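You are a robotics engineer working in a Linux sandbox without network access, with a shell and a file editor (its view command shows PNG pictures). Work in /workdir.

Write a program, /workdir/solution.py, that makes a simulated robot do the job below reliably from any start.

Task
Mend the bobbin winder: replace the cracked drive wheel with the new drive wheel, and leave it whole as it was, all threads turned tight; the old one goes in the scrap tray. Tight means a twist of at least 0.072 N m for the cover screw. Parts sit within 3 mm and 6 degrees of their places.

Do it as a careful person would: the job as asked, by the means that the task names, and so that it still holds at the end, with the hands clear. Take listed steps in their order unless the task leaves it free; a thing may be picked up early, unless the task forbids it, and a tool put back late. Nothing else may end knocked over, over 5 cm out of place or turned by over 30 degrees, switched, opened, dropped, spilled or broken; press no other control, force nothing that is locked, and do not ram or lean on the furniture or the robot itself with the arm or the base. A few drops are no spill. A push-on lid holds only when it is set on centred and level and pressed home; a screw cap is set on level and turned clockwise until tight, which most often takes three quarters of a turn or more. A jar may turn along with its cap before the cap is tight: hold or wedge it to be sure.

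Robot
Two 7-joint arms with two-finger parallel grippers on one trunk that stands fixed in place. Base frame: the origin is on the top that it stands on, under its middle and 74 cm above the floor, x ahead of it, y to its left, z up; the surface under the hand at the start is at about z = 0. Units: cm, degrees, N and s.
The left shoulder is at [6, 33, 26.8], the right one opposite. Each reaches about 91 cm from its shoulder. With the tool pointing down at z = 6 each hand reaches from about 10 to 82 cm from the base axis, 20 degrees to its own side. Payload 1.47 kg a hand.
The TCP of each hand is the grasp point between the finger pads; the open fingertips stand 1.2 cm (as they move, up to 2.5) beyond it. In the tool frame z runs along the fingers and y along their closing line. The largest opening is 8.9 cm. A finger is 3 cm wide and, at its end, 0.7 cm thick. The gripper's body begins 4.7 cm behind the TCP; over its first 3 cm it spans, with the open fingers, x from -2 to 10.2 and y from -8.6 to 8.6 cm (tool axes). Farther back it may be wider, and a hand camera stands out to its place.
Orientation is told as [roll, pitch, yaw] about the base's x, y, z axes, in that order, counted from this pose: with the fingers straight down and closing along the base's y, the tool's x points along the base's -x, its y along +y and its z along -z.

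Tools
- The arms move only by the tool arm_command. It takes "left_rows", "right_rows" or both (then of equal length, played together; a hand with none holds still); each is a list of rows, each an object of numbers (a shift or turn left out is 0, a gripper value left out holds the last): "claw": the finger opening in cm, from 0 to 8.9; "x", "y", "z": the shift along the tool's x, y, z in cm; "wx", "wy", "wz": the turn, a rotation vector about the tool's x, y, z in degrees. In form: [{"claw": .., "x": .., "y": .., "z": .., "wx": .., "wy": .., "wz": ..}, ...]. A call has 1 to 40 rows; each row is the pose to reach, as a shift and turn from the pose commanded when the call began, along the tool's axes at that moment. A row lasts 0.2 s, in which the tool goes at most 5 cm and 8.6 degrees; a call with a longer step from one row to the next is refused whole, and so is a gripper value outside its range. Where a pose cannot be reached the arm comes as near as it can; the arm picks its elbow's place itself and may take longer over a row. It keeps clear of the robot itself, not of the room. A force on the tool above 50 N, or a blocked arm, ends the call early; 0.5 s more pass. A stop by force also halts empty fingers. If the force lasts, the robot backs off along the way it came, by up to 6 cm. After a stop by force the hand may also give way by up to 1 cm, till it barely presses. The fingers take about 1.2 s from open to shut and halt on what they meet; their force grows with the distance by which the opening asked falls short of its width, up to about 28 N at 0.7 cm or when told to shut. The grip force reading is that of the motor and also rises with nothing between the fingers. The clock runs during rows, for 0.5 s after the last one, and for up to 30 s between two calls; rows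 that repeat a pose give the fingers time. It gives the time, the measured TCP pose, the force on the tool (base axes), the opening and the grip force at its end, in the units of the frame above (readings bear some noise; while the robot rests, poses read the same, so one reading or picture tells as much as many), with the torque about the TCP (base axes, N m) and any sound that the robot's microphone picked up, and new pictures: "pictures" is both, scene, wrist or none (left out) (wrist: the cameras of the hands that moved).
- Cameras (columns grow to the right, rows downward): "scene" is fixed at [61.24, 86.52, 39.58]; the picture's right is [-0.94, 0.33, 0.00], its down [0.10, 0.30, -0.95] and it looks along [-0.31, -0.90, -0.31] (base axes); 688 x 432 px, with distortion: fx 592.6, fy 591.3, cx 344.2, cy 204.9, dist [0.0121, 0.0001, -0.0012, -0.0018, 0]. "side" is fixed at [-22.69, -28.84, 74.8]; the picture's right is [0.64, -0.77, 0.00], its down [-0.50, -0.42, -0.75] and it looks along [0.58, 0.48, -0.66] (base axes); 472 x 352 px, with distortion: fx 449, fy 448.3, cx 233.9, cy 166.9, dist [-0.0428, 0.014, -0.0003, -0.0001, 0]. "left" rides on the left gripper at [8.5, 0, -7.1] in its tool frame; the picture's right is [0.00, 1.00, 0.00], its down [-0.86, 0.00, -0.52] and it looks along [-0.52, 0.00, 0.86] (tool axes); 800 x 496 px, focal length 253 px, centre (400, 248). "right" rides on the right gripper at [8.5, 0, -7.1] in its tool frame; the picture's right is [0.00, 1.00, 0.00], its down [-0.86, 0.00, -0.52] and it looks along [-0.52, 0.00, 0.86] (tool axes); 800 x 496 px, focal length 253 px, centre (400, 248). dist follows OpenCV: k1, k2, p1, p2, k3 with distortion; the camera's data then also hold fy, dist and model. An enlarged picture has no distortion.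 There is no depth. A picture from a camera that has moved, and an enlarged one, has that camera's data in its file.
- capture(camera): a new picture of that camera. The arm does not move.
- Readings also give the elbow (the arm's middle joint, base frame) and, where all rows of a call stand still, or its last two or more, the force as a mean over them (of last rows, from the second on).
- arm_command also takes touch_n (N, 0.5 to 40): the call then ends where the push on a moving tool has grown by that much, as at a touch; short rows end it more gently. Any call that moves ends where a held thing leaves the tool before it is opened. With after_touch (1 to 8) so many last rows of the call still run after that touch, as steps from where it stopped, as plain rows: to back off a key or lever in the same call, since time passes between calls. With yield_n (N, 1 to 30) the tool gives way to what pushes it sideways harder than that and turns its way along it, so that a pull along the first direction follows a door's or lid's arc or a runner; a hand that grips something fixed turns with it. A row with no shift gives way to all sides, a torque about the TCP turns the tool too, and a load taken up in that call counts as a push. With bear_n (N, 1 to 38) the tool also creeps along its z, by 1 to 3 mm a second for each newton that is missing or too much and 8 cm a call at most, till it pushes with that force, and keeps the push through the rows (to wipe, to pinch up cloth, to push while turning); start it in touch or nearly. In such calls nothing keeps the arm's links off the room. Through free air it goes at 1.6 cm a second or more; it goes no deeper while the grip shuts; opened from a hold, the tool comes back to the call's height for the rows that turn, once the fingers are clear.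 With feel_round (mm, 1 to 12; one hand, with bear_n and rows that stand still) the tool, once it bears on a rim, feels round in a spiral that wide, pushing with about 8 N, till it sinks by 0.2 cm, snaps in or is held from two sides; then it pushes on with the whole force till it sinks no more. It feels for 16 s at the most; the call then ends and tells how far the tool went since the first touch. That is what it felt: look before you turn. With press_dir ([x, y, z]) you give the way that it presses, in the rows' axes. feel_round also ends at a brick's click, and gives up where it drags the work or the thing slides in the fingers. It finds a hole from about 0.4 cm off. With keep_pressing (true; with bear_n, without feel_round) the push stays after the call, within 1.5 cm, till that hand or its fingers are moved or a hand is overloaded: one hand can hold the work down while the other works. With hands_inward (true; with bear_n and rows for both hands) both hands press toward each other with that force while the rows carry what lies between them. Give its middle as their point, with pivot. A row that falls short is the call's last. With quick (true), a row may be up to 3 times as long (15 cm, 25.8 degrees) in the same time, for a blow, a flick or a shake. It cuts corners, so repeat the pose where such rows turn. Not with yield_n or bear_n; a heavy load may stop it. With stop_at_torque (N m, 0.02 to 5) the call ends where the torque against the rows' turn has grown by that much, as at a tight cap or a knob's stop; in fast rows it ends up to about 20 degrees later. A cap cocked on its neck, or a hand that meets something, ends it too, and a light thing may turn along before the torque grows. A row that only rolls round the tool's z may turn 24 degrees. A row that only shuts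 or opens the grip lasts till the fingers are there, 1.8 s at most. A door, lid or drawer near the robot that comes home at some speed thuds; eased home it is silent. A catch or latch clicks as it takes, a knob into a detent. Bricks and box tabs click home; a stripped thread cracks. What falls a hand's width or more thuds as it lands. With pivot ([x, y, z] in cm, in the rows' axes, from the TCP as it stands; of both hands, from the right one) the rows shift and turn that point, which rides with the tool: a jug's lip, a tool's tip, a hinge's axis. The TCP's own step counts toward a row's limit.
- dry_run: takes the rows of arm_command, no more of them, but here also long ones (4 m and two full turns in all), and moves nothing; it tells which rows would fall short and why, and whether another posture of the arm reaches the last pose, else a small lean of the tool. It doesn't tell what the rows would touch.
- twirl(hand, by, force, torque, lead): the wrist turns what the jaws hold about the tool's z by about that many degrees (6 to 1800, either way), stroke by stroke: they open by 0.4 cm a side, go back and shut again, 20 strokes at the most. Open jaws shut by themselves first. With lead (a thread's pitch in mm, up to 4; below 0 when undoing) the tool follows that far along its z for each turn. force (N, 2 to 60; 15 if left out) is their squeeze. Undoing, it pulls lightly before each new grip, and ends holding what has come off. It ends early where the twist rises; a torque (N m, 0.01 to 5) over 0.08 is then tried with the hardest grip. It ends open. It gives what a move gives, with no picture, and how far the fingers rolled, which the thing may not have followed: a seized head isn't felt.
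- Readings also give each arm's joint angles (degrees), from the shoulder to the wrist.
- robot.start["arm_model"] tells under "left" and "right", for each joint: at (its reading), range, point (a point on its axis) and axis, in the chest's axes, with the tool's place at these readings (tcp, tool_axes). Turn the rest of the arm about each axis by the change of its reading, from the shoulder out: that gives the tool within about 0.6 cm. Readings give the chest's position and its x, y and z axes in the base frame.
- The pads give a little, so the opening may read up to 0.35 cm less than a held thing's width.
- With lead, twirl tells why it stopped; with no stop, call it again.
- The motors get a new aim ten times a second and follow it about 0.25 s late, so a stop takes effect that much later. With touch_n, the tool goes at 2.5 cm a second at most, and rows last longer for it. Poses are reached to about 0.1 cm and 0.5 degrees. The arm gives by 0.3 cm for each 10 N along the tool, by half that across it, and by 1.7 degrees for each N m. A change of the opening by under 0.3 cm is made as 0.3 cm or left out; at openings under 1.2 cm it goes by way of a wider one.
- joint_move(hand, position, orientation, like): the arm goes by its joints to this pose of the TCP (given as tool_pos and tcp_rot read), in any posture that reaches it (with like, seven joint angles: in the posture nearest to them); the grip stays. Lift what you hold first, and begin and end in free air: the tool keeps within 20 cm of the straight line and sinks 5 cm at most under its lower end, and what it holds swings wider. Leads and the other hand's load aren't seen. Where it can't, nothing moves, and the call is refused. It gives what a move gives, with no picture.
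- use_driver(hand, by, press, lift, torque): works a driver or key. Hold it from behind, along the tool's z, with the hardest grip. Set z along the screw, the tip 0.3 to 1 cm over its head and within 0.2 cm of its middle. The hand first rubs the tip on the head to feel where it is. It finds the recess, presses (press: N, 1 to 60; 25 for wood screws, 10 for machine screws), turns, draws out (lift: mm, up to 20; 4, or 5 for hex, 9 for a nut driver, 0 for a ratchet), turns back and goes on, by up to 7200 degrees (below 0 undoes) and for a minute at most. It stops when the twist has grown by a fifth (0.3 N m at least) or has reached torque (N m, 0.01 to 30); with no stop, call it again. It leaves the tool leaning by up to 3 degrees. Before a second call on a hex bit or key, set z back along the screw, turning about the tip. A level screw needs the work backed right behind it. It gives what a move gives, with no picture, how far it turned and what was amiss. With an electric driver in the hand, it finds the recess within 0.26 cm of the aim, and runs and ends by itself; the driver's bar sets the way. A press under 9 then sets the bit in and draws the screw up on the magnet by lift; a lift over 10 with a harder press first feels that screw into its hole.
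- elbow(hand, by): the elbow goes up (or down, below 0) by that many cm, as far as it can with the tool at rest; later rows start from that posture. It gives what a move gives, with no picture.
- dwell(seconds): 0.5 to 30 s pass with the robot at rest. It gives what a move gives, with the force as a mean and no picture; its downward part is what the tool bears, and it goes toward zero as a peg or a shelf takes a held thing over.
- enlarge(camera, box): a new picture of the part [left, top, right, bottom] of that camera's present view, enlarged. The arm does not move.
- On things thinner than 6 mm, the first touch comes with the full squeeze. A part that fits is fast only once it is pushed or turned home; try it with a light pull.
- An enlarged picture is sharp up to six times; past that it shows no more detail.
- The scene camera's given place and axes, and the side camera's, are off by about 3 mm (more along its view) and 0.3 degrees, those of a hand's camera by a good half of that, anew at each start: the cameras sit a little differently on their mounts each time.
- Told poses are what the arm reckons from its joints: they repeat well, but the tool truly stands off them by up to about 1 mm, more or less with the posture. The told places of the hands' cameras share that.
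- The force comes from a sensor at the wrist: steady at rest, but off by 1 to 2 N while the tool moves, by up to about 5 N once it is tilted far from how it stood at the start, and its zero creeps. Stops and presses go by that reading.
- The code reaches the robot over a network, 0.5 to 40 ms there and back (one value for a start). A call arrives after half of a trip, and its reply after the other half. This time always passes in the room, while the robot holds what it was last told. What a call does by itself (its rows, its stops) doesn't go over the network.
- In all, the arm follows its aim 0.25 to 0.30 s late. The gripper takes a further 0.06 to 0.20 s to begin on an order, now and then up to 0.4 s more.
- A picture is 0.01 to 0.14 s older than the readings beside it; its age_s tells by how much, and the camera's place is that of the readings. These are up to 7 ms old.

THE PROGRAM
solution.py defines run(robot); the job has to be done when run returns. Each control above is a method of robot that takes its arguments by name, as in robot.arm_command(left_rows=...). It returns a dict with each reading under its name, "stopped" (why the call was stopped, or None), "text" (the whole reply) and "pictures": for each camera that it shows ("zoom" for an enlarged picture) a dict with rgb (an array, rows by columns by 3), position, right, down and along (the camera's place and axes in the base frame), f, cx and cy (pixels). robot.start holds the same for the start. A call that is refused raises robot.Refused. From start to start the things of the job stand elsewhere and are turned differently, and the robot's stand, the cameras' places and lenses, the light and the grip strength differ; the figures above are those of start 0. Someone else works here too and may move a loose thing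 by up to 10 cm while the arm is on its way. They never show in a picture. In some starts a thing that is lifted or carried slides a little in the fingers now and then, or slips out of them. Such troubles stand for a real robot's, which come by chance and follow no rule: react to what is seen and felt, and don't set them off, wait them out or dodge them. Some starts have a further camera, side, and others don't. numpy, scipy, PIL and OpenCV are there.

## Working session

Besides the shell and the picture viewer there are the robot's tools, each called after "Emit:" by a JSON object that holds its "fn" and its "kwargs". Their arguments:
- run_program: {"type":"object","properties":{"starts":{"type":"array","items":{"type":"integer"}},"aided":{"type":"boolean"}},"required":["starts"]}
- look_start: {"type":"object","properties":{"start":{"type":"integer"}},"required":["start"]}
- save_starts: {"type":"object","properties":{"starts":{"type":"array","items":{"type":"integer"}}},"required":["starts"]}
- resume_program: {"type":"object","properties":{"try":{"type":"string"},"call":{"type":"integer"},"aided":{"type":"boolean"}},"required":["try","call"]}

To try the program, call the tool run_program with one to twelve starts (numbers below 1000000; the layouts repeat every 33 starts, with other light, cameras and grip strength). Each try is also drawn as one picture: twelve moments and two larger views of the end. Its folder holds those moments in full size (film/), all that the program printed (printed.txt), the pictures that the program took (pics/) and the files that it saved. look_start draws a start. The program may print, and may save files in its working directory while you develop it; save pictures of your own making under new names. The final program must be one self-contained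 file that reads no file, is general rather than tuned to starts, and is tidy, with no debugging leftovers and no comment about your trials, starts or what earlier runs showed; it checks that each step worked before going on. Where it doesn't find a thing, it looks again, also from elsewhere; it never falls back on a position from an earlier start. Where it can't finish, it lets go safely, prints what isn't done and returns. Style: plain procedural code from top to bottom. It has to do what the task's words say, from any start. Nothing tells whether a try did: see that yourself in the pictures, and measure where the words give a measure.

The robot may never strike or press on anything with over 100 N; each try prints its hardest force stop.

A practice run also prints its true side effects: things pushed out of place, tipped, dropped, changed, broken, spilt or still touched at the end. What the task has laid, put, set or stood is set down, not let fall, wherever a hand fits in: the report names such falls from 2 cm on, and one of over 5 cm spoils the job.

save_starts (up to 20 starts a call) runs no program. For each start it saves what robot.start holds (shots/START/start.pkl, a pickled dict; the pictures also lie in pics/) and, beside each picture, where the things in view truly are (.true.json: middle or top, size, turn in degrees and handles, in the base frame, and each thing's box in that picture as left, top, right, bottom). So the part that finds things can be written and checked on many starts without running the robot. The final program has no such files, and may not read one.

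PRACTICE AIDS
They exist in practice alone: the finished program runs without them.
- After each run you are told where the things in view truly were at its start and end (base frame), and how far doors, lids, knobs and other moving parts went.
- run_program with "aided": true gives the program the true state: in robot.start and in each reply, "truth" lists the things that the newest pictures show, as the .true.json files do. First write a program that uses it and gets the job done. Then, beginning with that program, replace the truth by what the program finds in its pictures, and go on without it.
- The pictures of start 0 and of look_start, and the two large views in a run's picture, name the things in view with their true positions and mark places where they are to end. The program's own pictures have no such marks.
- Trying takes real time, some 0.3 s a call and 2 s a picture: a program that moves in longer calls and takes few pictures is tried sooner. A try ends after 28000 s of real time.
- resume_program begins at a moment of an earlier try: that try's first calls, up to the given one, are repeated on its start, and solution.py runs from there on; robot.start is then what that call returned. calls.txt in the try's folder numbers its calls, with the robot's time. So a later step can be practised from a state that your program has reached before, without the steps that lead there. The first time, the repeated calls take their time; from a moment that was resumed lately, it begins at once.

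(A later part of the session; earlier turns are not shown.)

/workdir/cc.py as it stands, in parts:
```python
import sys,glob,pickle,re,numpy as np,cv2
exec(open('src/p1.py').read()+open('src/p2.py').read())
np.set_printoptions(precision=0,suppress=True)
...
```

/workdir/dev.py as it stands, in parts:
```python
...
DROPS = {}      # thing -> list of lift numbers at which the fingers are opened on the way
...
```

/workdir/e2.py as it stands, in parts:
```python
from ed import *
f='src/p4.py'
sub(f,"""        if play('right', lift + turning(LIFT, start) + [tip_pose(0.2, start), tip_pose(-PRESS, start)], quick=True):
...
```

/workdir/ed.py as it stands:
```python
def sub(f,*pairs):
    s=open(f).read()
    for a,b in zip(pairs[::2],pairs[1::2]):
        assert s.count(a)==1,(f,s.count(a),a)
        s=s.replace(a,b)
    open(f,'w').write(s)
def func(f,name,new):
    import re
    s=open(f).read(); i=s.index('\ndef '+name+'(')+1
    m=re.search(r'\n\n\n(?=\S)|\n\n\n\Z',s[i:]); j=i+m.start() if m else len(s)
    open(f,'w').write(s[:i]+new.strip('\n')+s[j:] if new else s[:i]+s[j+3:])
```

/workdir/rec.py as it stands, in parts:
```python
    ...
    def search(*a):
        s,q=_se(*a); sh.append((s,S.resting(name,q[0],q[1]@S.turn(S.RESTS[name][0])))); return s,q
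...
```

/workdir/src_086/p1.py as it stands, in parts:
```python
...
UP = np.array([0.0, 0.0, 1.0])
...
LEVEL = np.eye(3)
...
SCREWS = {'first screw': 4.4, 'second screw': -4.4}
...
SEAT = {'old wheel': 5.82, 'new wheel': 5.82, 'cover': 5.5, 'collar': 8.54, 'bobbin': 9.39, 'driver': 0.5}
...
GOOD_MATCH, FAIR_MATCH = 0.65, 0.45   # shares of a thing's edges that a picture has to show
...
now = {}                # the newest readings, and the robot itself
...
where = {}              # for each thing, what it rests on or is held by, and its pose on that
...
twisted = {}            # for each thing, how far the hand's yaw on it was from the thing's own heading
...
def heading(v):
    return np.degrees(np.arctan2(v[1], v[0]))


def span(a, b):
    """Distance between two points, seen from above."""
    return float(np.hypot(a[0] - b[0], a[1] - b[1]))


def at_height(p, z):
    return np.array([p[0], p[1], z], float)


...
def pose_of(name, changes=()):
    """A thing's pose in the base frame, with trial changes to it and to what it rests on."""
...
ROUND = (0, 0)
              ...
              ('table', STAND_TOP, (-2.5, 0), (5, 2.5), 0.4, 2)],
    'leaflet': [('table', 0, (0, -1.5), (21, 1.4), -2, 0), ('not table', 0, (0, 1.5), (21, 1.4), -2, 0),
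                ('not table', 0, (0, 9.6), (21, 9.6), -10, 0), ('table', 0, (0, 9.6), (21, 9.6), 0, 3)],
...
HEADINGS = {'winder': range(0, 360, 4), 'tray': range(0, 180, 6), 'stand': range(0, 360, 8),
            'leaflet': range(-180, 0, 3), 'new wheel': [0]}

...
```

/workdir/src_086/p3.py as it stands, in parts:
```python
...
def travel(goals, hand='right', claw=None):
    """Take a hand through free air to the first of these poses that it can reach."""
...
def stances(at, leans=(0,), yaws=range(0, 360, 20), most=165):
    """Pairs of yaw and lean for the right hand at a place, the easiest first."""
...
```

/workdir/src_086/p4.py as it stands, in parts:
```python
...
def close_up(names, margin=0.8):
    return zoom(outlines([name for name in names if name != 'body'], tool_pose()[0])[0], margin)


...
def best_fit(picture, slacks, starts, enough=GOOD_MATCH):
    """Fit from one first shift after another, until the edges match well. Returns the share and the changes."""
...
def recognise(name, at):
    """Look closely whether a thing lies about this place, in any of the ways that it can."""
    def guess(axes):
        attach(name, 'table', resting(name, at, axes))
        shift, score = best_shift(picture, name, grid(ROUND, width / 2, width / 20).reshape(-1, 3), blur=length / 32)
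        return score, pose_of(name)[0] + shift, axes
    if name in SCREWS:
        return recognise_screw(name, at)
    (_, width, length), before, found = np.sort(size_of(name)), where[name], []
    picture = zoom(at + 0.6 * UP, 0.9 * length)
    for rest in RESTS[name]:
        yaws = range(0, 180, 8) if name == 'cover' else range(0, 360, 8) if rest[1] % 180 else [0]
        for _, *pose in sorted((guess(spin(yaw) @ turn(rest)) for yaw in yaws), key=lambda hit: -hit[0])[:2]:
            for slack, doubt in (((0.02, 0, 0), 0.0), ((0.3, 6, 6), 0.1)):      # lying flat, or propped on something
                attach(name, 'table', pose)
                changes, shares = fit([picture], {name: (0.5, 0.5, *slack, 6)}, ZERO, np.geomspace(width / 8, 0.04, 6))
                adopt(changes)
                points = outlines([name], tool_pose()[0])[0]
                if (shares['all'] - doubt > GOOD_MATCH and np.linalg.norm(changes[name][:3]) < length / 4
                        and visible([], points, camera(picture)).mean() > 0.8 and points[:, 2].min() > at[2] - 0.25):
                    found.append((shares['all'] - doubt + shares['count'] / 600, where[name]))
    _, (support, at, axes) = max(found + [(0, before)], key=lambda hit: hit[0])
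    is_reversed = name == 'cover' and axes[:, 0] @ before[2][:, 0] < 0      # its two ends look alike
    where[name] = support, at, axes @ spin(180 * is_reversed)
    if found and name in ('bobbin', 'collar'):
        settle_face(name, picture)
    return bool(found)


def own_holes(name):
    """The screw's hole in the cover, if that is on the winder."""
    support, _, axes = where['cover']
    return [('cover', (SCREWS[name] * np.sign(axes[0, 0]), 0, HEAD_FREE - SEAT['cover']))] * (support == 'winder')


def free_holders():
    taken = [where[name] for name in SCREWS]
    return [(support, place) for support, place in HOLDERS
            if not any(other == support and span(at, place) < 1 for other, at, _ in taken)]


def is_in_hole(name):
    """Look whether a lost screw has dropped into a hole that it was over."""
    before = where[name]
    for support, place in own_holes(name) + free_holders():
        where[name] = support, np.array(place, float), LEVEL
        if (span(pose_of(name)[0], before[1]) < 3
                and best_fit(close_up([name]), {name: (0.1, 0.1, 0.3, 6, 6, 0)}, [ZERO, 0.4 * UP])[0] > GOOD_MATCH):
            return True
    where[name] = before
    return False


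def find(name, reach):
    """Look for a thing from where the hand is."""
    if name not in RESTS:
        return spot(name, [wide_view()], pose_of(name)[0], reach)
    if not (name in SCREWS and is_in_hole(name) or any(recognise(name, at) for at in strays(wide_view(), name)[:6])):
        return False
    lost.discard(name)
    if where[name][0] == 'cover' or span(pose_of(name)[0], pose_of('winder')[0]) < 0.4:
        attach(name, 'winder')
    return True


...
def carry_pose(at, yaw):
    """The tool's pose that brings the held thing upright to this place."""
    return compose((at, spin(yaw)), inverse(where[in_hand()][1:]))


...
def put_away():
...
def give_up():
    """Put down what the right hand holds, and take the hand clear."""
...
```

```bash
cd /workdir && cat x1.py; cat dev.py | head -120; ls runs/086_start103 | head -60 | tr '\n' ' '; for s in 147 121 109 129 136 103 96 142; do echo == $s; tail -n 12 runs/086_start$s/printed.txt | cut -c1-160; done
```

```text
TRIES=3; DROPS={'bobbin':[1],'collar':[1],'new wheel':[1],'driver':[1]}
def trip(name):
    if not now['mishaps']:
        at = at_height(pose_of('winder')[0], 12.5)
        travel(carry_pose(at, yaw) for yaw, _ in stances(at))
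    put_away()
_att = attempt
def attempt(*step):
    try: _att(*step)
    except Mishap as m:
        _print('FAILED', step[0], m); give_up()
def final():
    travel([lookout(0,32),lookout(-35,32)]); t=now['robot'].capture(camera='right').get('truth')+now['robot'].capture(camera='scene').get('truth')
    _print({x['name'][-6:]:x['tilt'] for x in t if x.get('tilt')})
STEPS=STEPS[:4]+[('x','new wheel',trip),('x','driver',trip),('x',None,final)]
_print=print
def print(*a,**k):
    if not ('slipped' in str(a[0]) or a[0]=='  t' or 'mended' in str(a[0])): _print(*a,**k)


# ================================================================ development layer
import pickle as _pk, time as _time, traceback as _tb
np.set_printoptions(precision=2, suppress=True, linewidth=220)
_log = open('log.txt', 'w'); _n = [0]; _calls = [0]
def L(*a):
    print('%6.1f #%d' % (now.get('time_s', 0), _calls[0]), *a, file=_log); _log.flush()
def _truth(names=None):
    return [(t['name'][-9:], t.get('centre'), t['yaw'], t.get('tilt')) for t in now.get('truth') or [] if 'centre' in t and (not names or any(n in t['name'] for n in names))]
_call = call
def call(control, **a):
    _call(control, **a); _calls[0] += 1
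    if control == 'arm_command':
        h = 'left' if 'left_rows' in a else 'right'
        extra = [l for l in now['text'].split('\n') if not l.startswith(('left', 'right', 'chest', 'time', 'stopped', 'taken'))]
        L('   ', h[0], len(a[h + '_rows']), {k: v for k, v in a.items() if 'rows' not in k and k != 'press_dir'} or '', now[h + '_tool_pos'], now[h + '_tcp_rot'], 'F', now[h + '_ft_force'], 'T', now[h + '_wrist_torque'][2], 'w', now[h + '_width'], 'el', round(now[h + '_elbow'][2]), 'J7', round(now[h + '_joint angles'][6]),
          ('held', pose_of(in_hand())[0]) if in_hand() else '', (now['stopped'] or '').replace('the force on the tool changed by as much as was asked; the commanded', 'TOUCH#').split('#')[0][:150], extra or '')
    elif control == 'elbow': L('    elbow', now[a['hand'] + '_elbow'])
_follow = follow_aim
def follow_aim(hand, poses, stopped, pressed):
    at, axes = tool_pose(hand); _follow(hand, poses, stopped, pressed)
    if not stopped and (np.linalg.norm(at - poses[-1][0]) > .15 and np.linalg.norm(force(hand)) < 2.5): L('        OFF', at - poses[-1][0], rotvec(poses[-1][1].T @ axes))
_reach = reachable
class _Robot:
    def __init__(s, r): s.r = r; s.last = ''
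    def __getattr__(s, k): return getattr(s.r, k)
    def dry_run(s, **a):
        try: out = s.r.dry_run(**a); s.last = out['text']; return out
        except s.r.Refused as e: s.last = 'REFUSED ' + str(e); raise
def reachable(*legs):
    ok = _reach(*legs); _calls[0] += 1
    if not ok:
        t = ' '.join(now['robot'].last.split()); t = t[t.find('('):][:90] if '(' in t else t[:150]
        L('      unreachable', [(h[0], len(p)) for h, p in legs], legs[0][1][-1][0], round(yaw_of(legs[0][1][-1][1])), t)
    return ok
def _store(p, tag):
    if 'id' not in p:
        _n[0] += 1; p['id'] = '%03d_%s' % (_n[0], tag.replace(' ', '_'))
        q = {k: v for k, v in p.items() if k not in ('tone', 'colours', 'rgb', 'detail')}
        q.update(png=cv2.imencode('.png', p['rgb'])[1], where=dict(where), mount=mount.copy(), state={k: v for k, v in now.items() if k.startswith(('right', 'left'))}, truth=now.get('truth'))
        _pk.dump(q, open(p['id'] + '.pkl', 'wb'))
    return p['id']
_fit = fit
def fit(pictures, slacks, *a, **k):
    ids = [_store(p, list(slacks)[0]) for p in pictures]
    c, s = _fit(pictures, slacks, *a, **k)
    L('  fit', ids[-1], *(a or ''), {n: round(float(v), 2) for n, v in s.items()}, *[(n, v[:6 if np.abs(v[3:]).max() > .01 else 3]) for n, v in c.items() if np.abs(v).max() > .02])
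    _pk.dump((slacks, c), open(ids[-1] + '.fit%d' % (slacks[list(slacks)[0]][2] > .5), 'wb'))
    return c, s
_search = search
def search(pictures, name, *a, **k):
    ids = [_store(p, 'wide') for p in pictures]; s, pose = _search(pictures, name, *a, **k)
    L('  search', name, ids[-1], round(s, 2), pose[0], round(heading(pose[1][:, 0]))); return s, pose
_measure = measure
def measure(name, **k):
    ok = _measure(name, **k)
    L('  measured', name, ok, pose_of(name)[0], round(heading(pose_of(name)[1][:, 0]), 1), [round(float(where[s][1][2]), 2) for s in SCREWS], _truth(['cover', 'collar', 'bobbin', 'wheel'] if name == 'winder' else [name.split()[-1]])); return ok
_bs = best_shift
def best_shift(picture, name, *a, **k):
    _store(picture, name); return _bs(picture, name, *a, **k)
_fh = feel_head
def feel_head():
    h = _fh(); L('  HEAD', round(h, 2)); return h
_attempt = attempt
_marks = []
def attempt(*step):
    L('STEP', step[0], step[1].__name__, step[2:]); _marks.append(round(now['time_s']))
    if STOP_AT and len(_marks) > STOP_AT: raise Mishap('(dev stop)')
    _pk.dump(dict(where=dict(where), mount=mount.copy(), aim=dict(aim), step=len(_marks) - 1, twisted=dict(twisted), unwound=dict(unwound)), open('step%02d.state' % (len(_marks) - 1), 'wb'))
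    return _attempt(*step)
_recover = recover
def recover():
    L('MISHAP', _tb.format_exc().splitlines()[-1])
    now['robot'].capture(camera='scene'); _calls[0] += 1
    now['truth'] = now['robot'].capture(camera='right').get('truth'); _calls[0] += 1
    L('   truth', _truth()); print('  t', now['time_s'], 'step', len(_marks) - 1); _recover()
_run = run
def run(robot):
    t0 = _time.process_time()
    try: _run(_Robot(robot))
    except Exception: L(_tb.format_exc()); print(_tb.format_exc()[-200:])
    L('END', _marks); print('t', now['time_s'], 'cpu', round(_time.process_time() - t0))
STOP_AT = 0
def resume(folder, step):
    global STEPS
    import glob
    st = _pk.load(open('/workdir/runs/%s/step%02d.state' % (folder, step), 'rb'))
    where.update({k.replace('pins', 'body'): v for k, v in st['where'].items()}); mount[:] = st['mount']; aim.update(st['aim']); twisted.update(st.get('twisted', {})); unwound.update(st.get('unwound', {}))
    for f in sorted(glob.glob('/workdir/runs/%s/00[1-5]_wide.pkl' % folder)):
        p = _pk.load(open(f, 'rb')); p['rgb'] = cv2.imdecode(p['png'], 1); views.append(p)
    _marks.extend([0] * step); STEPS = STEPS[step:]
# ---- injected drops
DROPS = {}      # thing -> list of lift numbers at which the fingers are opened on the way
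SEED = 0
_lifts = {}; _armed = []
_grip = grip
def grip(name, pose):
    _grip(name, pose); _armed.clear()
    if abs(slant()) < 28 and now['mishaps'] == 0:
        _lifts[name] = _lifts.get(name, 0) + 1
        if _lifts[name] in DROPS.get(name, ()): _armed.append(name)
_play = play
def play(hand, poses, claw=None, **o):
    if _armed and hand == 'right' and o.get('quick') and len(poses) > 3 and in_hand() == _armed[0]:
        name = _armed.pop(); rng = np.random.default_rng(int(abs(now['robot'].start['right_tool_pos'][0]) * 100) + len(name) + SEED + _lifts[name])
        k = min(len(poses), int(rng.integers(2, 8))); part = poses[:k + 2]
        rows = as_rows(hand, part)
        for r in rows[k - 1:]: r['claw'] = min(8.8, now['right_width'] + 1.5)
        call('arm_command', right_rows=rows, quick=True); aim[hand] = tool_pose()
        L('DROP', name, k); _play(hand, [aim[hand]], 0)
    return _play(hand, poses, claw, **o)
_rec = recognise
def recognise(name, at):
    global L
    keep = L; L = lambda *a: None; t0 = _time.process_time()
    try: ok = _rec(name, at)
    finally: L = keep
    p, ax = pose_of(name); lo, hi = bounds(name, LEVEL)
    _pk.dump((name, at), open('%03d.rec' % _n[0], 'wb'))
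001_wide.pkl 002_wide.pkl 003_wide.pkl 004_wide.pkl 005_winder.fit0 005_winder.pkl 006_winder.fit0 006_winder.pkl 007_winder.fit0 007_winder.pkl 008_winder.fit0 008_winder.pkl 009_winder.fit0 009_winder.pkl 010_wide.pkl 011.rec 011_bobbin.fit0 011_bobbin.pkl 012.rec 012_bobbin.fit0 012_bobbin.pkl 013.rec 013_bobbin.fit0 013_bobbin.pkl 014.rec 014_bobbin.fit0 014_bobbin.pkl 015_wide.pkl 016.rec 016_bobbin.fit0 016_bobbin.pkl 017.rec 017_bobbin.fit0 017_bobbin.pkl 018_bobbin.fit0 018_bobbin.pkl 019_bobbin.fit0 019_bobbin.pkl 020_winder.fit0 020_winder.pkl 021_wide.pkl 022.rec 022_collar.fit0 022_collar.pkl 023.rec 023_collar.fit0 023_collar.pkl 024.rec 024_collar.fit0 024_collar.pkl 025.rec 025_collar.fit0 025_collar.pkl 026.rec 026_collar.fit0 026_collar.pkl 027_wide.pkl 028.rec 028_collar.fit0 028_collar.pkl == 147
Trying again: the hand cannot get at the bobbin.
FAILED bobbin the hand cannot get at the bobbin
Trying again: the driver is nowhere to be seen.
FAILED driver the driver is nowhere to be seen
{'driver': 90}
t 382.6 cpu 117
== 121
Trying again: the hand cannot get at the collar.
Trying again: the driver is nowhere to be seen.
FAILED driver the driver is nowhere to be seen
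{'bobbin': 180, 'driver': 90}
t 446.0 cpu 109
== 109
Trying again: the fingers did not close on the new wheel.
Trying again: the driver is nowhere to be seen.
FAILED driver the driver is nowhere to be seen
{'bobbin': 180}
t 277.4 cpu 48
== 129
Trying again: the driver is nowhere to be seen.
FAILED driver the driver is nowhere to be seen
{}
t 386.3 cpu 78
== 136
Trying again: the driver is nowhere to be seen.
FAILED driver the driver is nowhere to be seen
{'driver': 3}
t 398.7 cpu 83
== 103
Trying again: the fingers do not get down round the collar.
FAILED collar the fingers do not get down round the collar
Trying again: cannot get a good look at the new wheel.
FAILED new wheel the hand cannot get at the new wheel
Trying again: cannot get a good look at the driver.
FAILED driver cannot get a good look at the driver
{' wheel': 60, 'driver': 90}
t 464.1 cpu 230
== 96
Trying again: cannot get a good look at the driver.
FAILED driver cannot get a good look at the driver
{}
t 269.9 cpu 51
== 142
{}
t 439.3 cpu 88
```

```bash
cd /workdir && for s in 147 121 109 129 136 103 96 142; do echo == $s; grep -n "DROP driver" runs/086_start$s/log.txt | cut -c1-100; awk '/DROP driver/{f=1} f' runs/086_start$s/log.txt | grep -E "truth|RECOG" | sed -E "s/.*(\('[a-z]*driver'[^)]*\)).*/\1/" | cut -c1-190 | head -9; done
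```

```text
== 147
364: 334.9 #341 DROP driver 2
('rewdriver', [38.4, -42.4, 1.2], 139.0, 90)
 339.3 #349   RECOG 88 driver [ 40.77 -39.82   0.  ] False [([38.4, -42.4, 1.2], 90)] cpu 0.6
 341.2 #354   RECOG 90 driver [ 40.64 -39.98   0.  ] False [([38.4, -42.4, 1.2], 90)] cpu 0.6
 343.6 #359   RECOG 92 driver [ 40.59 -40.01   0.  ] False [([38.4, -42.4, 1.2], 90)] cpu 0.6
 346.7 #364   RECOG 94 driver [ 40.67 -39.89   0.  ] False [([38.4, -42.4, 1.2], 90)] cpu 0.6
 349.2 #369   RECOG 96 driver [ 40.68 -39.82   0.  ] False [([38.4, -42.4, 1.2], 90)] cpu 0.6
 351.5 #374   RECOG 98 driver [ 40.66 -39.8    0.  ] False [([38.4, -42.4, 1.2], 90)] cpu 0.6
 354.9 #379   RECOG 100 driver [ 40.71 -39.85   0.  ] False [([38.4, -42.4, 1.2], 90)] cpu 0.6
('rewdriver', [38.4, -42.4, 1.2], 139.0, 90)
== 121
319: 321.6 #294 DROP driver 7
('rewdriver', [32.0, -21.4, 1.2], -18.0, 90)
 326.1 #302   RECOG 43 driver [ 33.15 -17.82   0.  ] False [([32.0, -21.4, 1.2], 90)] cpu 0.7
 328.2 #307   RECOG 45 driver [ 33.08 -17.98   0.  ] True [ 32.04 -21.56   1.26] 90 [([32.0, -21.4, 1.2], 90)] cpu 0.6
 330.8 #311   RECOG 46 driver [ 33.51 -18.05   0.  ] False [([32.0, -21.4, 1.2], 90)] cpu 0.5
 330.8 #313   RECOG 48 driver [ 33.18 -17.58   0.  ] False [([32.0, -21.4, 1.2], 90)] cpu 0.5
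 333.8 #318   RECOG 50 driver [ 33.04 -17.92   0.  ] False [([32.0, -21.4, 1.2], 90)] cpu 0.6
 335.9 #323   RECOG 52 driver [ 33.05 -17.99   0.  ] False [([32.0, -21.4, 1.2], 90)] cpu 0.6
 339.0 #328   RECOG 54 driver [ 33.11 -17.89   0.  ] False [([32.0, -21.4, 1.2], 90)] cpu 0.5
 341.4 #333   RECOG 56 driver [ 33.09 -17.93   0.  ] True [ 32.14 -21.47   1.26] 90 [([32.0, -21.4, 1.2], 90)] cpu 0.5
== 109
187: 191.3 #213 DROP driver 7
('rewdriver', [29.6, -5.6, 2.4], 83.0, 97)
 195.9 #221   RECOG 28 driver [26.13 -4.15  0.  ] False [([29.6, -5.6, 2.4], 97)] cpu 0.5
 195.9 #222   RECOG 29 driver [26.29 -4.16  0.4 ] False [([29.6, -5.6, 2.4], 97)] cpu 0.5
 198.7 #227   RECOG 31 driver [26.14 -4.07  0.  ] False [([29.6, -5.6, 2.4], 97)] cpu 0.6
 198.7 #228   RECOG 32 driver [26.28 -4.12  0.4 ] False [([29.6, -5.6, 2.4], 97)] cpu 0.5
 201.7 #233   RECOG 34 driver [26.13 -3.82  0.  ] False [([29.6, -5.6, 2.4], 97)] cpu 0.6
 201.7 #234   RECOG 35 driver [26.27 -3.98  0.4 ] False [([29.6, -5.6, 2.4], 97)] cpu 0.6
 205.5 #239   RECOG 37 driver [26.26 -4.12  0.  ] False [([29.6, -5.6, 2.4], 97)] cpu 0.5
 205.5 #240   RECOG 38 driver [26.31 -4.15  0.4 ] False [([29.6, -5.6, 2.4], 97)] cpu 0.5
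== 129
277: 317.8 #268 DROP driver 7
 319.1 #271    truth []
 322.3 #276   RECOG 37 driver [13.11 17.23  0.  ] False [] cpu 0.5
 324.3 #281   RECOG 39 driver [13.07 17.08  0.  ] True [12.37 20.33  1.33] 91 [] cpu 0.6
 327.2 #285   RECOG 40 driver [13.59 16.8  -0.05] False [] cpu 0.5
 327.2 #287   RECOG 42 driver [13.1 17.1  0. ] True [13.88 13.14  1.26] 90 [] cpu 0.6
 329.3 #292   RECOG 43 driver [12.67 16.67  0.  ] True [12.35 20.35  1.26] 90 [] cpu 0.5
 330.8 #296   RECOG 44 driver [13.58 16.82  0.01] False [] cpu 0.5
 330.8 #298   RECOG 46 driver [13.06 17.2   0.  ] False [] cpu 0.5
 336.2 #306   RECOG 48 driver [12.96 18.05  0.  ] False [] cpu 0.6
== 136
302: 352.4 #342 DROP driver 3
('rewdriver', [57.3, -31.0, 7.8], -42.0, 3)
 357.1 #350   RECOG 60 driver [ 58.26 -32.18   3.98] False [([57.3, -31.0, 7.8], 3)] cpu 0.4
 359.1 #355   RECOG 62 driver [ 58.8  -34.07   0.  ] False [([57.3, -31.0, 7.8], 3)] cpu 0.5
 361.1 #360   RECOG 64 driver [ 59.51 -30.76   3.98] False [([57.3, -31.0, 7.8], 3)] cpu 0.6
 364.2 #365   RECOG 66 driver [ 61.59 -36.38   0.  ] False [([57.3, -31.0, 7.8], 3)] cpu 0.6
 366.7 #370   RECOG 68 driver [ 59.69 -30.87   3.98] False [([57.3, -31.0, 7.8], 3)] cpu 0.5
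 366.7 #371   RECOG 69 driver [ 61.04 -30.67   0.  ] False [([57.3, -31.0, 7.8], 3)] cpu 0.5
 369.5 #376   RECOG 71 driver [ 63.06 -24.19   0.  ] False [([57.3, -31.0, 7.8], 3)] cpu 0.6
('rewdriver', [57.3, -31.0, 7.8], -42.0, 3)
== 103
332: 362.8 #330 DROP driver 3
('rewdriver', [42.0, -12.0, 1.2], -101.0, 90)
 367.4 #338   RECOG 103 driver [ 45.49 -12.59   0.  ] False [([42.0, -12.0, 1.2], 90)] cpu 0.6
 369.1 #343   RECOG 105 driver [ 45.48 -12.58   0.  ] False [([42.0, -12.0, 1.2], 90)] cpu 0.6
 371.4 #348   RECOG 107 driver [ 45.34 -12.55   0.  ] False [([42.0, -12.0, 1.2], 90)] cpu 0.6
 374.4 #353   RECOG 109 driver [ 45.32 -12.54   0.  ] True [ 41.79 -11.97   1.26] 90 [([42.0, -12.0, 1.2], 90)] cpu 0.5
 376.8 #357   RECOG 110 driver [ 45.33 -13.07   0.  ] False [([42.0, -12.0, 1.2], 90)] cpu 0.5
 376.8 #359   RECOG 112 driver [ 45.73 -12.69   0.  ] False [([42.0, -12.0, 1.2], 90)] cpu 0.6
 380.9 #364   RECOG 114 driver [ 45.53 -12.62   0.  ] True [ 41.82 -11.87   1.26] 90 [([42.0, -12.0, 1.2], 90)] cpu 0.6
 384.6 #368   RECOG 115 driver [ 45.36 -13.05   0.  ] False [([42.0, -12.0, 1.2], 90)] cpu 0.5
== 96
179: 184.9 #205 DROP driver 7
('rewdriver', [33.3, 14.5, 1.2], 14.0, 90)
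 189.4 #213   RECOG 26 driver [34.56  8.92  0.  ] False [([33.3, 14.5, 1.2], 90)] cpu 0.4
 191.5 #218   RECOG 28 driver [34.2  11.34  0.  ] True [33.28 14.66  1.26] 90 [([33.3, 14.5, 1.2], 90)] cpu 0.6
 193.9 #222   RECOG 29 driver [34.65 11.14 -0.  ] False [([33.3, 14.5, 1.2], 90)] cpu 0.6
 193.9 #224   RECOG 31 driver [34.18 11.33  0.  ] False [([33.3, 14.5, 1.2], 90)] cpu 0.5
 197.1 #229   RECOG 33 driver [34.24 11.11  0.  ] False [([33.3, 14.5, 1.2], 90)] cpu 0.5
 199.4 #234   RECOG 35 driver [34.24 10.96  0.  ] True [33.29 14.62  1.26] 90 [([33.3, 14.5, 1.2], 90)] cpu 0.6
 201.7 #238   RECOG 36 driver [34.67 11.1  -0.  ] False [([33.3, 14.5, 1.2], 90)] cpu 0.6
 201.7 #240   RECOG 38 driver [34.18 11.34  0.  ] False [([33.3, 14.5, 1.2], 90)] cpu 0.5
== 142
337: 353.9 #324 DROP driver 6
 355.2 #327    truth []
 358.6 #332   RECOG 45 driver [37.1  -1.43  0.  ] False [] cpu 0.5
 360.8 #337   RECOG 47 driver [37.12 -1.66  0.  ] False [] cpu 0.5
 364.6 #343   RECOG 49 driver [37.12 -1.8   0.  ] False [] cpu 0.6
 367.8 #348   RECOG 51 driver [37.1  -1.53  0.  ] False [] cpu 0.6
 370.4 #353   RECOG 53 driver [37.04 -1.81  0.  ] False [] cpu 0.6
 375.1 #359   RECOG 55 driver [37.22 -1.71  0.  ] True [36.39  1.73  1.26] 90 [] cpu 0.6
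 380.4 #364   RECOG 56 driver [37.65 -1.8   0.  ] True [36.47  1.77  1.26] 90 [] cpu 0.6
```

```bash
cd /workdir && sed -n 120,200p dev.py; cat pk.py; cat off2.py; cat rec.py
```

```text
    _pk.dump((name, at), open('%03d.rec' % _n[0], 'wb'))
    L('  RECOG', _n[0], name, at, ok, *((p + ax @ (lo + hi) / 2, round(tilt_of(ax))) if ok else ''), [t[1::2] for t in _truth([name.split()[-1] if name in SCREWS else name.replace('new ', 'new drive ').replace('old ', 'cracked drive ')]) if t[0][-4:] == name[-4:]], 'cpu %.1f' % (_time.process_time() - t0)); return ok
_strays = strays
def strays(picture, name):
    t0 = _time.process_time(); r = _strays(picture, name); L('  STRAYS', _store(picture, 'wide'), name, len(r), *r[:4], 'cpu %.1f' % (_time.process_time() - t0)); return r
for _f in ('take', 'park', 'drag', 'insert', 'seat', 'hunt'):
    def _w(*a, _g=globals()[_f], _f=_f):
        L(' >', _f, *a, round(slant()) if in_hand() else ''); return _g(*a)
    globals()[_f] = _w
_cs = check_screw
def check_screw(name):
    global L, fit
    keep = L; L = lambda *a: None; f0 = fit; sh = []; b = where[name][1]
    def spy(*a, **k):
        r = f0(*a, **k); sh.append(round(float(r[1]['all']), 2)); return r
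    fit = spy
    try: _cs(name)
    finally:
        L = keep; fit = f0; at, ax = pose_of(name); t = _truth(['cover screw'])
        L('  SCREW', _n[0], sh[0], max(sh), round(slant()), where[name][1] - b, at - .8 * ax[:, 2], min(t, key=lambda x: span(x[1], at))[1::2] if t else '')
import sys,pickle,cv2,numpy as np
ims=[]
for f in sys.argv[1:]:
    p=pickle.load(open('/workdir/runs/'+f+'.pkl','rb')); im=cv2.imdecode(p['png'],1)[...,::-1].copy()
    cv2.putText(im,f,(5,20),0,.6,(0,0,255),2); ims.append(im)
    print(f,[(t['name'][-6:],t['centre'],t['yaw'],t['tilt']) for t in p.get('truth') or [] if t['name'] in('cover screw','wheel cover')])
if len(ims)>1 and len(ims)%2: ims.append(0*ims[0])
out=ims[0] if len(ims)==1 else np.vstack([np.hstack(ims[i:i+2]) for i in range(0,len(ims),2)])
cv2.imwrite('/tmp/v.png',out)
"""offline helpers for the dev layer's pkl files"""
import pickle, cv2, numpy as np, importlib.util, os, sys, glob
src=''.join(open(f'/workdir/src/p{i}.py').read() for i in (1,2,3,4))
import types; S=types.ModuleType('S'); exec(compile(src,'S','exec'),S.__dict__)
np.set_printoptions(precision=2, suppress=True, linewidth=200)
def load(f):
    p=pickle.load(open(f,'rb')); p['rgb']=cv2.imdecode(p['png'],1)
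    S.where.clear(); S.where.update(p['where']); S.mount[:]=p['mount']; S.now.update(p['state'])
    return p
def overlay(p,names,changes=(),scale=1):
    im=cv2.resize(p['rgb'][...,::-1].copy(),None,fx=scale,fy=scale,interpolation=cv2.INTER_CUBIC)
    cam=S.camera(p); names=[n for n in names if n in S.SHAPE]
    if names:
        pts,_,_=S.outlines(names,cam['eye'],changes)
        solids=[s for n in S.where if n in S.SHAPE for s in S.SHAPE[n](*S.pose_of(n,changes))]
        ok=S.visible(solids+p['fingers'],pts,cam)
        for x,y in S.project(cam,pts[ok]): cv2.circle(im,(int(round((x+.5)*scale-.5)),int(round((y+.5)*scale-.5))),1,(255,0,255),-1)
    return im
def truth(p,key): return [t for t in p.get('truth') or [] if key in t['name'] and 'centre' in t]
def sheet(ims,out,cols=2,w=640):
    ims=[cv2.resize(i,(w,int(i.shape[0]*w/i.shape[1])),interpolation=cv2.INTER_AREA) for i in ims]
    h=max(i.shape[0] for i in ims); ims=[cv2.copyMakeBorder(i,0,h-i.shape[0],0,0,0) for i in ims]
    while len(ims)%cols: ims.append(0*ims[0])
    cv2.imwrite(out,np.vstack([np.hstack(ims[i:i+cols]) for i in range(0,len(ims),cols)]))
"""offline test of recognise: python3 rec.py GLOB [name]"""
from off2 import *
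import multiprocessing as mp, time
KEY={'new wheel':'new drive','old wheel':'cracked','first screw':'cover screw','second screw':'cover screw','cover':'wheel cover','collar':'collar','driver':'screwdriver'}
def tr(p,name): return [t for t in p.get('truth') or [] if 'centre' in t and (t['name']=='bobbin' if name=='bobbin' else KEY[name] in t['name'])]
def one(f):
    cv2.setNumThreads(1)
    name,at=pickle.load(open(f,'rb')); p=load(glob.glob(f[:-4]+'_*.pkl')[0]); S.lost.clear(); S.lost.add(name)
    S.zoom=lambda *a:p; sh=[]; _fit=S.fit
    def fit(*a,**k):
        c,s=_fit(*a,**k); sh.append((s['all'],S.pose_of(name,c))); return c,s
    _se=S.search
    def search(*a):
        s,q=_se(*a); sh.append((s,S.resting(name,q[0],q[1]@S.turn(S.RESTS[name][0])))); return s,q
    S.search=search; S.fit=fit; t0=time.process_time(); ok=S.recognise(name,at); S.fit=_fit; S.search=_se; t0=time.process_time()-t0
    best=max(sh or [(0,S.pose_of(name))],key=lambda h:h[0])
    if not ok: S.attach(name,'table',best[1])
    q,ax=S.pose_of(name); lo,hi=S.bounds(name,S.LEVEL); c=q+ax@(lo+hi)/2
    ts=tr(p,name); near=min([S.span(t['centre'],at) for t in ts]+[99]); err=min([np.linalg.norm(t['centre']-c) for t in ts]+[99])
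    if 0: print(round(err,2),round(S.wrap(S.heading(ax[:,2]))),end=' | ')
    im=overlay(p,[name])
    if 'screw' in name:
        x,y=S.project(S.camera(p),at); h=1.6*p['f']/np.linalg.norm(at-p['position']); k=150/h; M=np.float32([[k,0,150-k*x],[0,k,150-k*y]])
        raw=cv2.warpAffine(p['rgb'][...,::-1].copy(),M,(300,300),flags=cv2.INTER_CUBIC); im=raw.copy(); cam=S.camera(p); pts=S.outlines([name],cam['eye'])[0]
        for u in S.project(cam,pts[S.visible(S.solids_of([name]),pts,cam)]): cv2.circle(im,tuple(np.round(M@np.r_[u,1]).astype(int)),1,(255,0,255),-1)
        im=np.hstack([raw,im])
    cv2.putText(im,'%s %.2f'%(f[5:-4],best[0]),(5,25),0,.9,(0,255,255),2)
    return f,name,at,bool(ok),best[0],near,err,im,t0
if __name__=='__main__':
    fs=[f for f in sorted(glob.glob('runs/%s.rec'%sys.argv[1])) if len(sys.argv)<3 or sys.argv[2] in pickle.load(open(f,'rb'))[0]]
    R=mp.Pool(2).map(one,fs); ims=[]; n=dict(TP=0,FP=0,FN=0,TN=0)
    for f,name,at,ok,s,near,err,im,t in R:
        size=S.size_of(name).max(); k=('TP' if err<min(.6,size/6) else 'FP') if ok else ('FN' if near<max(size/3+.3,1) else 'TN'); n[k]+=1
        if k[0]=='F' and near<99: print(k,f[5:-4],name,at,'%.2f near %.1f err %.1f'%(s,near,err)); ims.append(im)
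    print(n,'cpu %.1f'%np.mean([r[-1] for r in R]),'TP shares',np.sort([r[4] for r in R if r[3] and r[6]<.6])[:8],'other',np.sort([r[4] for r in R if r[6]>.6])[-8:])
    if ims: sheet(ims[:30],"/tmp/v.png",5,320)
```

```bash
cd /workdir && python3 rec.py "086_start*/*" driver 2>&1 | cut -c1-200 | awk 'NR%3==1' | head -50; python3 rec.py "086_start103/*" driver | tail -n 1
```

```text
FN 086_start103/103 driver [ 45.49 -12.59   0.  ] 0.30 near 3.5 err 7.5
FN 086_start103/110 driver [ 45.33 -13.07   0.  ] 0.42 near 3.5 err 3.6
FN 086_start103/117 driver [ 45.72 -12.69   0.  ] 0.45 near 3.8 err 0.3
FN 086_start103/125 driver [ 45.37 -13.07   0.  ] 0.42 near 3.5 err 5.0
FN 086_start103/132 driver [ 45.76 -12.68   0.  ] 0.41 near 3.8 err 0.3
FN 086_start103/142 driver [ 45.4  -13.04   0.  ] 0.50 near 3.6 err 5.1
FN 086_start103/149 driver [ 45.74 -12.69   0.  ] 0.52 near 3.8 err 0.3
FN 086_start103/157 driver [ 45.37 -13.06   0.  ] 0.42 near 3.5 err 3.6
FN 086_start109/029 driver [26.29 -4.16  0.4 ] 0.42 near 3.6 err 7.6
FN 086_start109/034 driver [26.13 -3.82  0.  ] 0.26 near 3.9 err 7.1
FN 086_start109/038 driver [26.31 -4.15  0.4 ] 0.38 near 3.6 err 6.6
FN 086_start109/052 driver [26.77 -4.46  0.  ] 0.37 near 3.1 err 6.5
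FN 086_start109/062 driver [26.23 -4.18  0.4 ] 0.45 near 3.7 err 7.3
FN 086_start109/067 driver [26.28 -4.11  0.  ] 0.32 near 3.6 err 6.7
FN 086_start109/074 driver [26.42 -4.23  0.4 ] 0.45 near 3.5 err 6.4
FN 086_start121/043 driver [ 33.15 -17.82   0.  ] 0.45 near 3.8 err 4.1
FN 086_start121/050 driver [ 33.04 -17.92   0.  ] 0.48 near 3.6 err 7.1
FN 086_start121/057 driver [ 33.82 -18.01  -0.  ] 0.56 near 3.8 err 3.4
FN 086_start121/063 driver [ 33.06 -17.97   0.  ] 0.52 near 3.6 err 4.7
FN 086_start121/069 driver [ 32.96 -18.02   0.  ] 0.50 near 3.5 err 3.3
FN 086_start121/079 driver [ 33.03 -17.9    0.  ] 0.37 near 3.6 err 5.8
FN 086_start121/085 driver [ 33.15 -17.8    0.  ] 0.47 near 3.8 err 2.3
FN 086_start121/092 driver [ 33.07 -17.93   0.  ] 0.43 near 3.6 err 5.8
FN 086_start121/099 driver [ 33.57 -17.97  -0.  ] 0.52 near 3.8 err 2.2
FN 086_start121/105 driver [ 33.06 -17.97   0.  ] 0.50 near 3.6 err 4.8
FN 086_start121/111 driver [ 32.99 -18.08   0.  ] 0.56 near 3.5 err 3.8
FN 086_start136/060 driver [ 58.26 -32.18   3.98] 0.43 near 1.5 err 6.7
FN 086_start136/068 driver [ 59.69 -30.87   3.98] 0.38 near 2.4 err 5.5
FN 086_start136/077 driver [ 59.53 -30.82   3.98] 0.34 near 2.2 err 4.4
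FN 086_start147/088 driver [ 40.77 -39.82   0.  ] 0.39 near 3.5 err 6.0
FN 086_start147/094 driver [ 40.67 -39.89   0.  ] 0.34 near 3.4 err 4.0
FN 086_start147/100 driver [ 40.71 -39.85   0.  ] 0.28 near 3.4 err 3.8
FN 086_start147/106 driver [ 40.53 -40.     0.  ] 0.53 near 3.2 err 0.4
FN 086_start147/112 driver [ 40.74 -39.7    0.  ] 0.27 near 3.6 err 3.8
FN 086_start96/031 driver [34.18 11.33  0.  ] 0.49 near 3.3 err 6.3
FN 086_start96/038 driver [34.18 11.34  0.  ] 0.40 near 3.3 err 6.7
FN 086_start96/046 driver [34.63 11.31  0.3 ] 0.46 near 3.5 err 6.5
FN 086_start96/053 driver [34.67 11.08  0.  ] 0.53 near 3.7 err 7.0
FN 086_start96/061 driver [34.23 11.1   0.  ] 0.33 near 3.5 err 4.8
FN 086_start96/068 driver [34.22 11.11  0.  ] 0.43 near 3.5 err 7.0
FP 086_start96/075 driver [34.22 11.12  0.  ] 0.83 near 3.5 err 1.1
FN 086_start96/081 driver [34.65 11.08  0.  ] 0.42 near 3.7 err 6.8
FN 086_start96/088 driver [34.2  11.32  0.  ] 0.40 near 3.3 err 6.2
{'TP': 12, 'FP': 0, 'FN': 23, 'TN': 0} cpu 0.5 TP shares [0.82 0.85 0.9  0.93 0.93 0.93 0.93 0.93] other [0.44 0.45 0.45 0.45 0.46 0.5  0.5  0.52]
```

View /tmp/v.png

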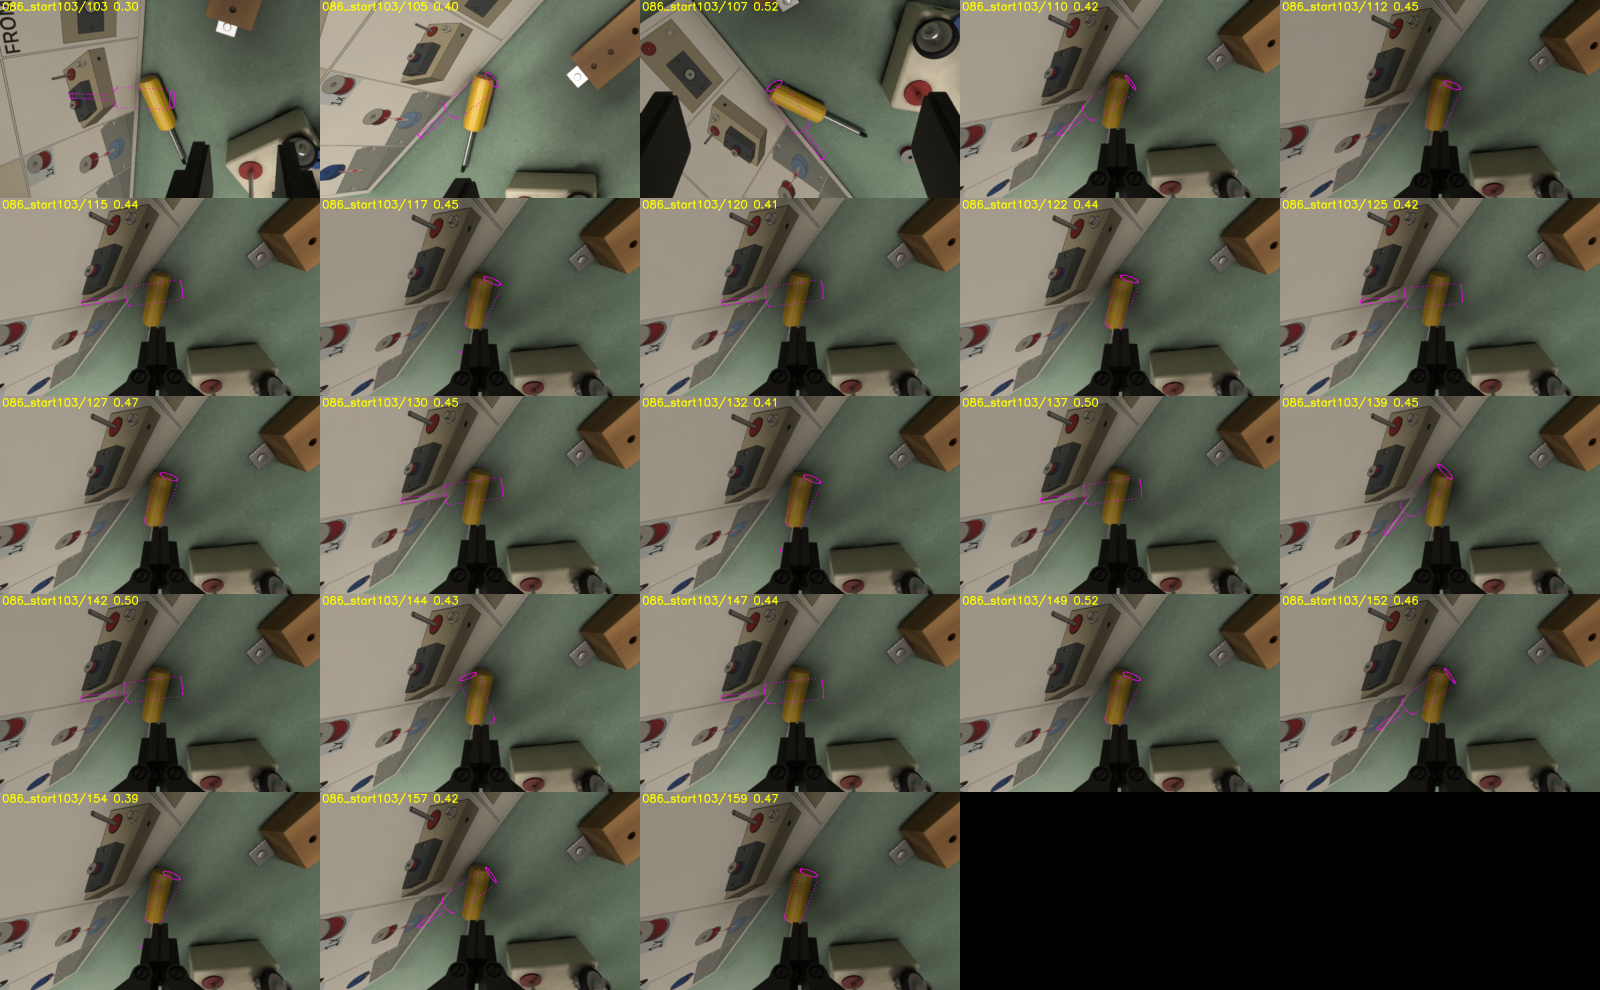

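```bash
cd /workdir && cat ed.py && cat > e1.py <<'EOF'
from ed import *
sub('src/p1.py', """    'leaflet': [('table', 0, (0, -1.5)""", """    'driver': [('yellow', 1.3, ROUND, (3.5, 1.2), -2, 0), ('not yellow', 1.3, ROUND, (3.5, 1.2), 0.3, 1.2)],
    'leaflet': [('table', 0, (0, -1.5)""",
"""            'leaflet': range(-180, 0, 3), 'new wheel': [0]}""", """            'driver': range(0, 180, 3), 'leaflet': range(-180, 0, 3), 'new wheel': [0]}""")
sub('src/p4.py', """        yaws = range(0, 180, 8) if name == 'cover' else range(0, 360, 8) if rest[1] % 180 else [0]
""", """        yaws = range(0, 180, 8) if name == 'cover' else range(0, 360, 8) if rest[1] % 180 else [0]
        if name == 'driver':
            yaws = heading(search([picture], name, at, 2)[1][1][:, 0]) + np.array([0, 180])
""")
EOF
python3 e1.py && sed -i 's/    S.search=search; S.fit=fit;/    S.fit=fit;/' rec.py && python3 rec.py "086_start*/*" driver 2>&1 | cut -c1-200 | awk '{print $1,$2,$(NF-4),$NF}' | sed 's/086_start//' | tr '\n' ';'; python3 rec.py "086_start*/*[05]" driver | tail -n 1
```

```text
def sub(f,*pairs):
    s=open(f).read()
    for a,b in zip(pairs[::2],pairs[1::2]):
        assert s.count(a)==1,(f,s.count(a),a)
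        s=s.replace(a,b)
    open(f,'w').write(s)
def func(f,name,new):
    import re
    s=open(f).read(); i=s.index('\ndef '+name+'(')+1
    m=re.search(r'\n\n\n(?=\S)|\n\n\n\Z',s[i:]); j=i+m.start() if m else len(s)
    open(f,'w').write(s[:i]+new.strip('\n')+s[j:] if new else s[:i]+s[j+3:])
FP 109/028 0.83 1.2;FP 109/029 0.78 0.8;FP 109/031 0.79 1.2;FP 109/032 0.79 0.8;FN 109/034 0.50 0.7;FN 109/035 0.54 0.5;FP 109/037 0.70 1.2;FN 109/038 0.67 0.5;FN 109/043 0.51 7.1;FP 109/044 0.76 0.8;FP 109/052 0.75 1.2;FP 109/053 0.76 0.8;FP 109/061 0.86 1.1;FP 109/062 0.76 0.8;FN 109/064 0.55 7.8;FN 109/065 0.53 7.7;FN 109/067 0.59 7.0;FP 109/068 0.71 0.8;FP 109/073 0.74 1.2;FN 109/074 0.53 7.0;FP 109/082 0.73 1.2;FP 109/083 0.74 0.8;FN 121/057 0.54 1.7;FN 121/087 0.62 0.2;FN 136/060 0.36 6.9;FP 136/062 0.69 6.6;FN 136/064 0.36 3.7;FN 136/068 0.29 3.6;FN 136/069 0.43 6.9;FN 136/075 0.60 6.6;FN 136/077 0.33 3.8;FN 136/081 0.34 3.6;FN 136/082 0.39 7.0;FN 147/106 0.68 0.2;FN 96/029 0.59 0.7;FN 96/033 0.71 0.7;FN 96/046 0.62 7.1;FN 96/053 0.54 7.1;FN 96/061 0.74 0.5;FP 96/076 0.73 1.1;FP 96/086 0.85 0.6;{'TP': 113, 0.96 0.98];{'TP': 26, 'FP': 12, 'FN': 4, 'TN': 1} cpu 0.4 TP shares [0.71 0.74 0.76 0.79 0.83 0.83 0.85 0.88] other [0.82 0.83 0.83 0.83 0.85 0.87 0.96 0.98]
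```

View /tmp/v.png

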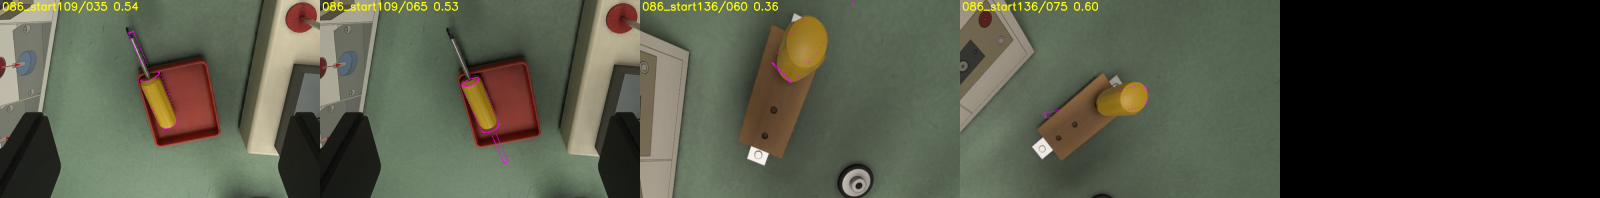

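```bash
cd /workdir && cat > e1.py <<'EOF'
from ed import *
func('src/p4.py', 'is_in_hole', '''
def is_seated(name):
    """Look whether a lost thing has dropped into a hole, or onto the spindle, that it was over."""
    before, home = where[name], 'stand' if name == 'driver' else 'winder'
    for support, place in own_holes(name) + free_holders() if name in SCREWS else [(home, SEAT[name] * UP)]:
        where[name] = support, np.array(place, float), LEVEL
        if span(pose_of(name)[0], before[1]) < 3:
            share, _ = best_fit(close_up([name]), {name: (0.1, 0.1, 0.3, 6, 6, 0)}, np.outer((0, 0.4, 0.8), UP))
            if share > GOOD_MATCH:
                twisted.pop(name, None)
                return True
    where[name] = before
    return False
''')
sub('src/p4.py', "name in SCREWS and is_in_hole(name)", "name in lost and is_seated(name)")
EOF
python3 e1.py && cat > x5.py <<'EOF'
TRIES=3; DROPS={'driver':[1]}
def trip(name):
    if not now['mishaps']:
        at = at_height(pose_of('winder')[0], 12.5)
        travel(carry_pose(at, yaw) for yaw, _ in stances(at))
    put_away()
_att = attempt
def attempt(*step):
    try: _att(*step)
    except Mishap as m:
        _print('FAILED', step[0], m); give_up()
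STEPS=STEPS[:2]+[('x','driver',trip)]
_print=print
def print(*a,**k):
    if not ('slipped' in str(a[0]) or a[0]=='  t' or 'mended' in str(a[0])): _print(*a,**k)
EOF
grep -n "find(\|lose(" src/*.py | cut -c1-140; ./build.sh dev "$(cat x5.py)"
```

```text
src/p1.py:149:def lose(name):
src/p3.py:94:        now['snapped'] = heard.rfind('snap') > heard.rfind('pop')
src/p3.py:147:            lose(name)
src/p4.py:152:def find(name, reach):
src/p4.py:168:        return recognise(name, at - resting(name, ZERO, axes)[0]) or find(name, 16)
src/p4.py:171:    return find(name, 16) and (name not in SHAPE or measure(name))
src/p4.py:186:            if find(name, 25 if view in nearby else 60):
src/p4.py:434:        lose(name)
src/p4.py:449:        lose(name)
src/p4.py:490:    if name in lost and not (find(name, 16) or hunt(name)):
src/p4.py:503:            lose(name)
src/p4.py:723:        lose('collar')
src/p4.py:804:        lose(name)
2079 solution.py
```

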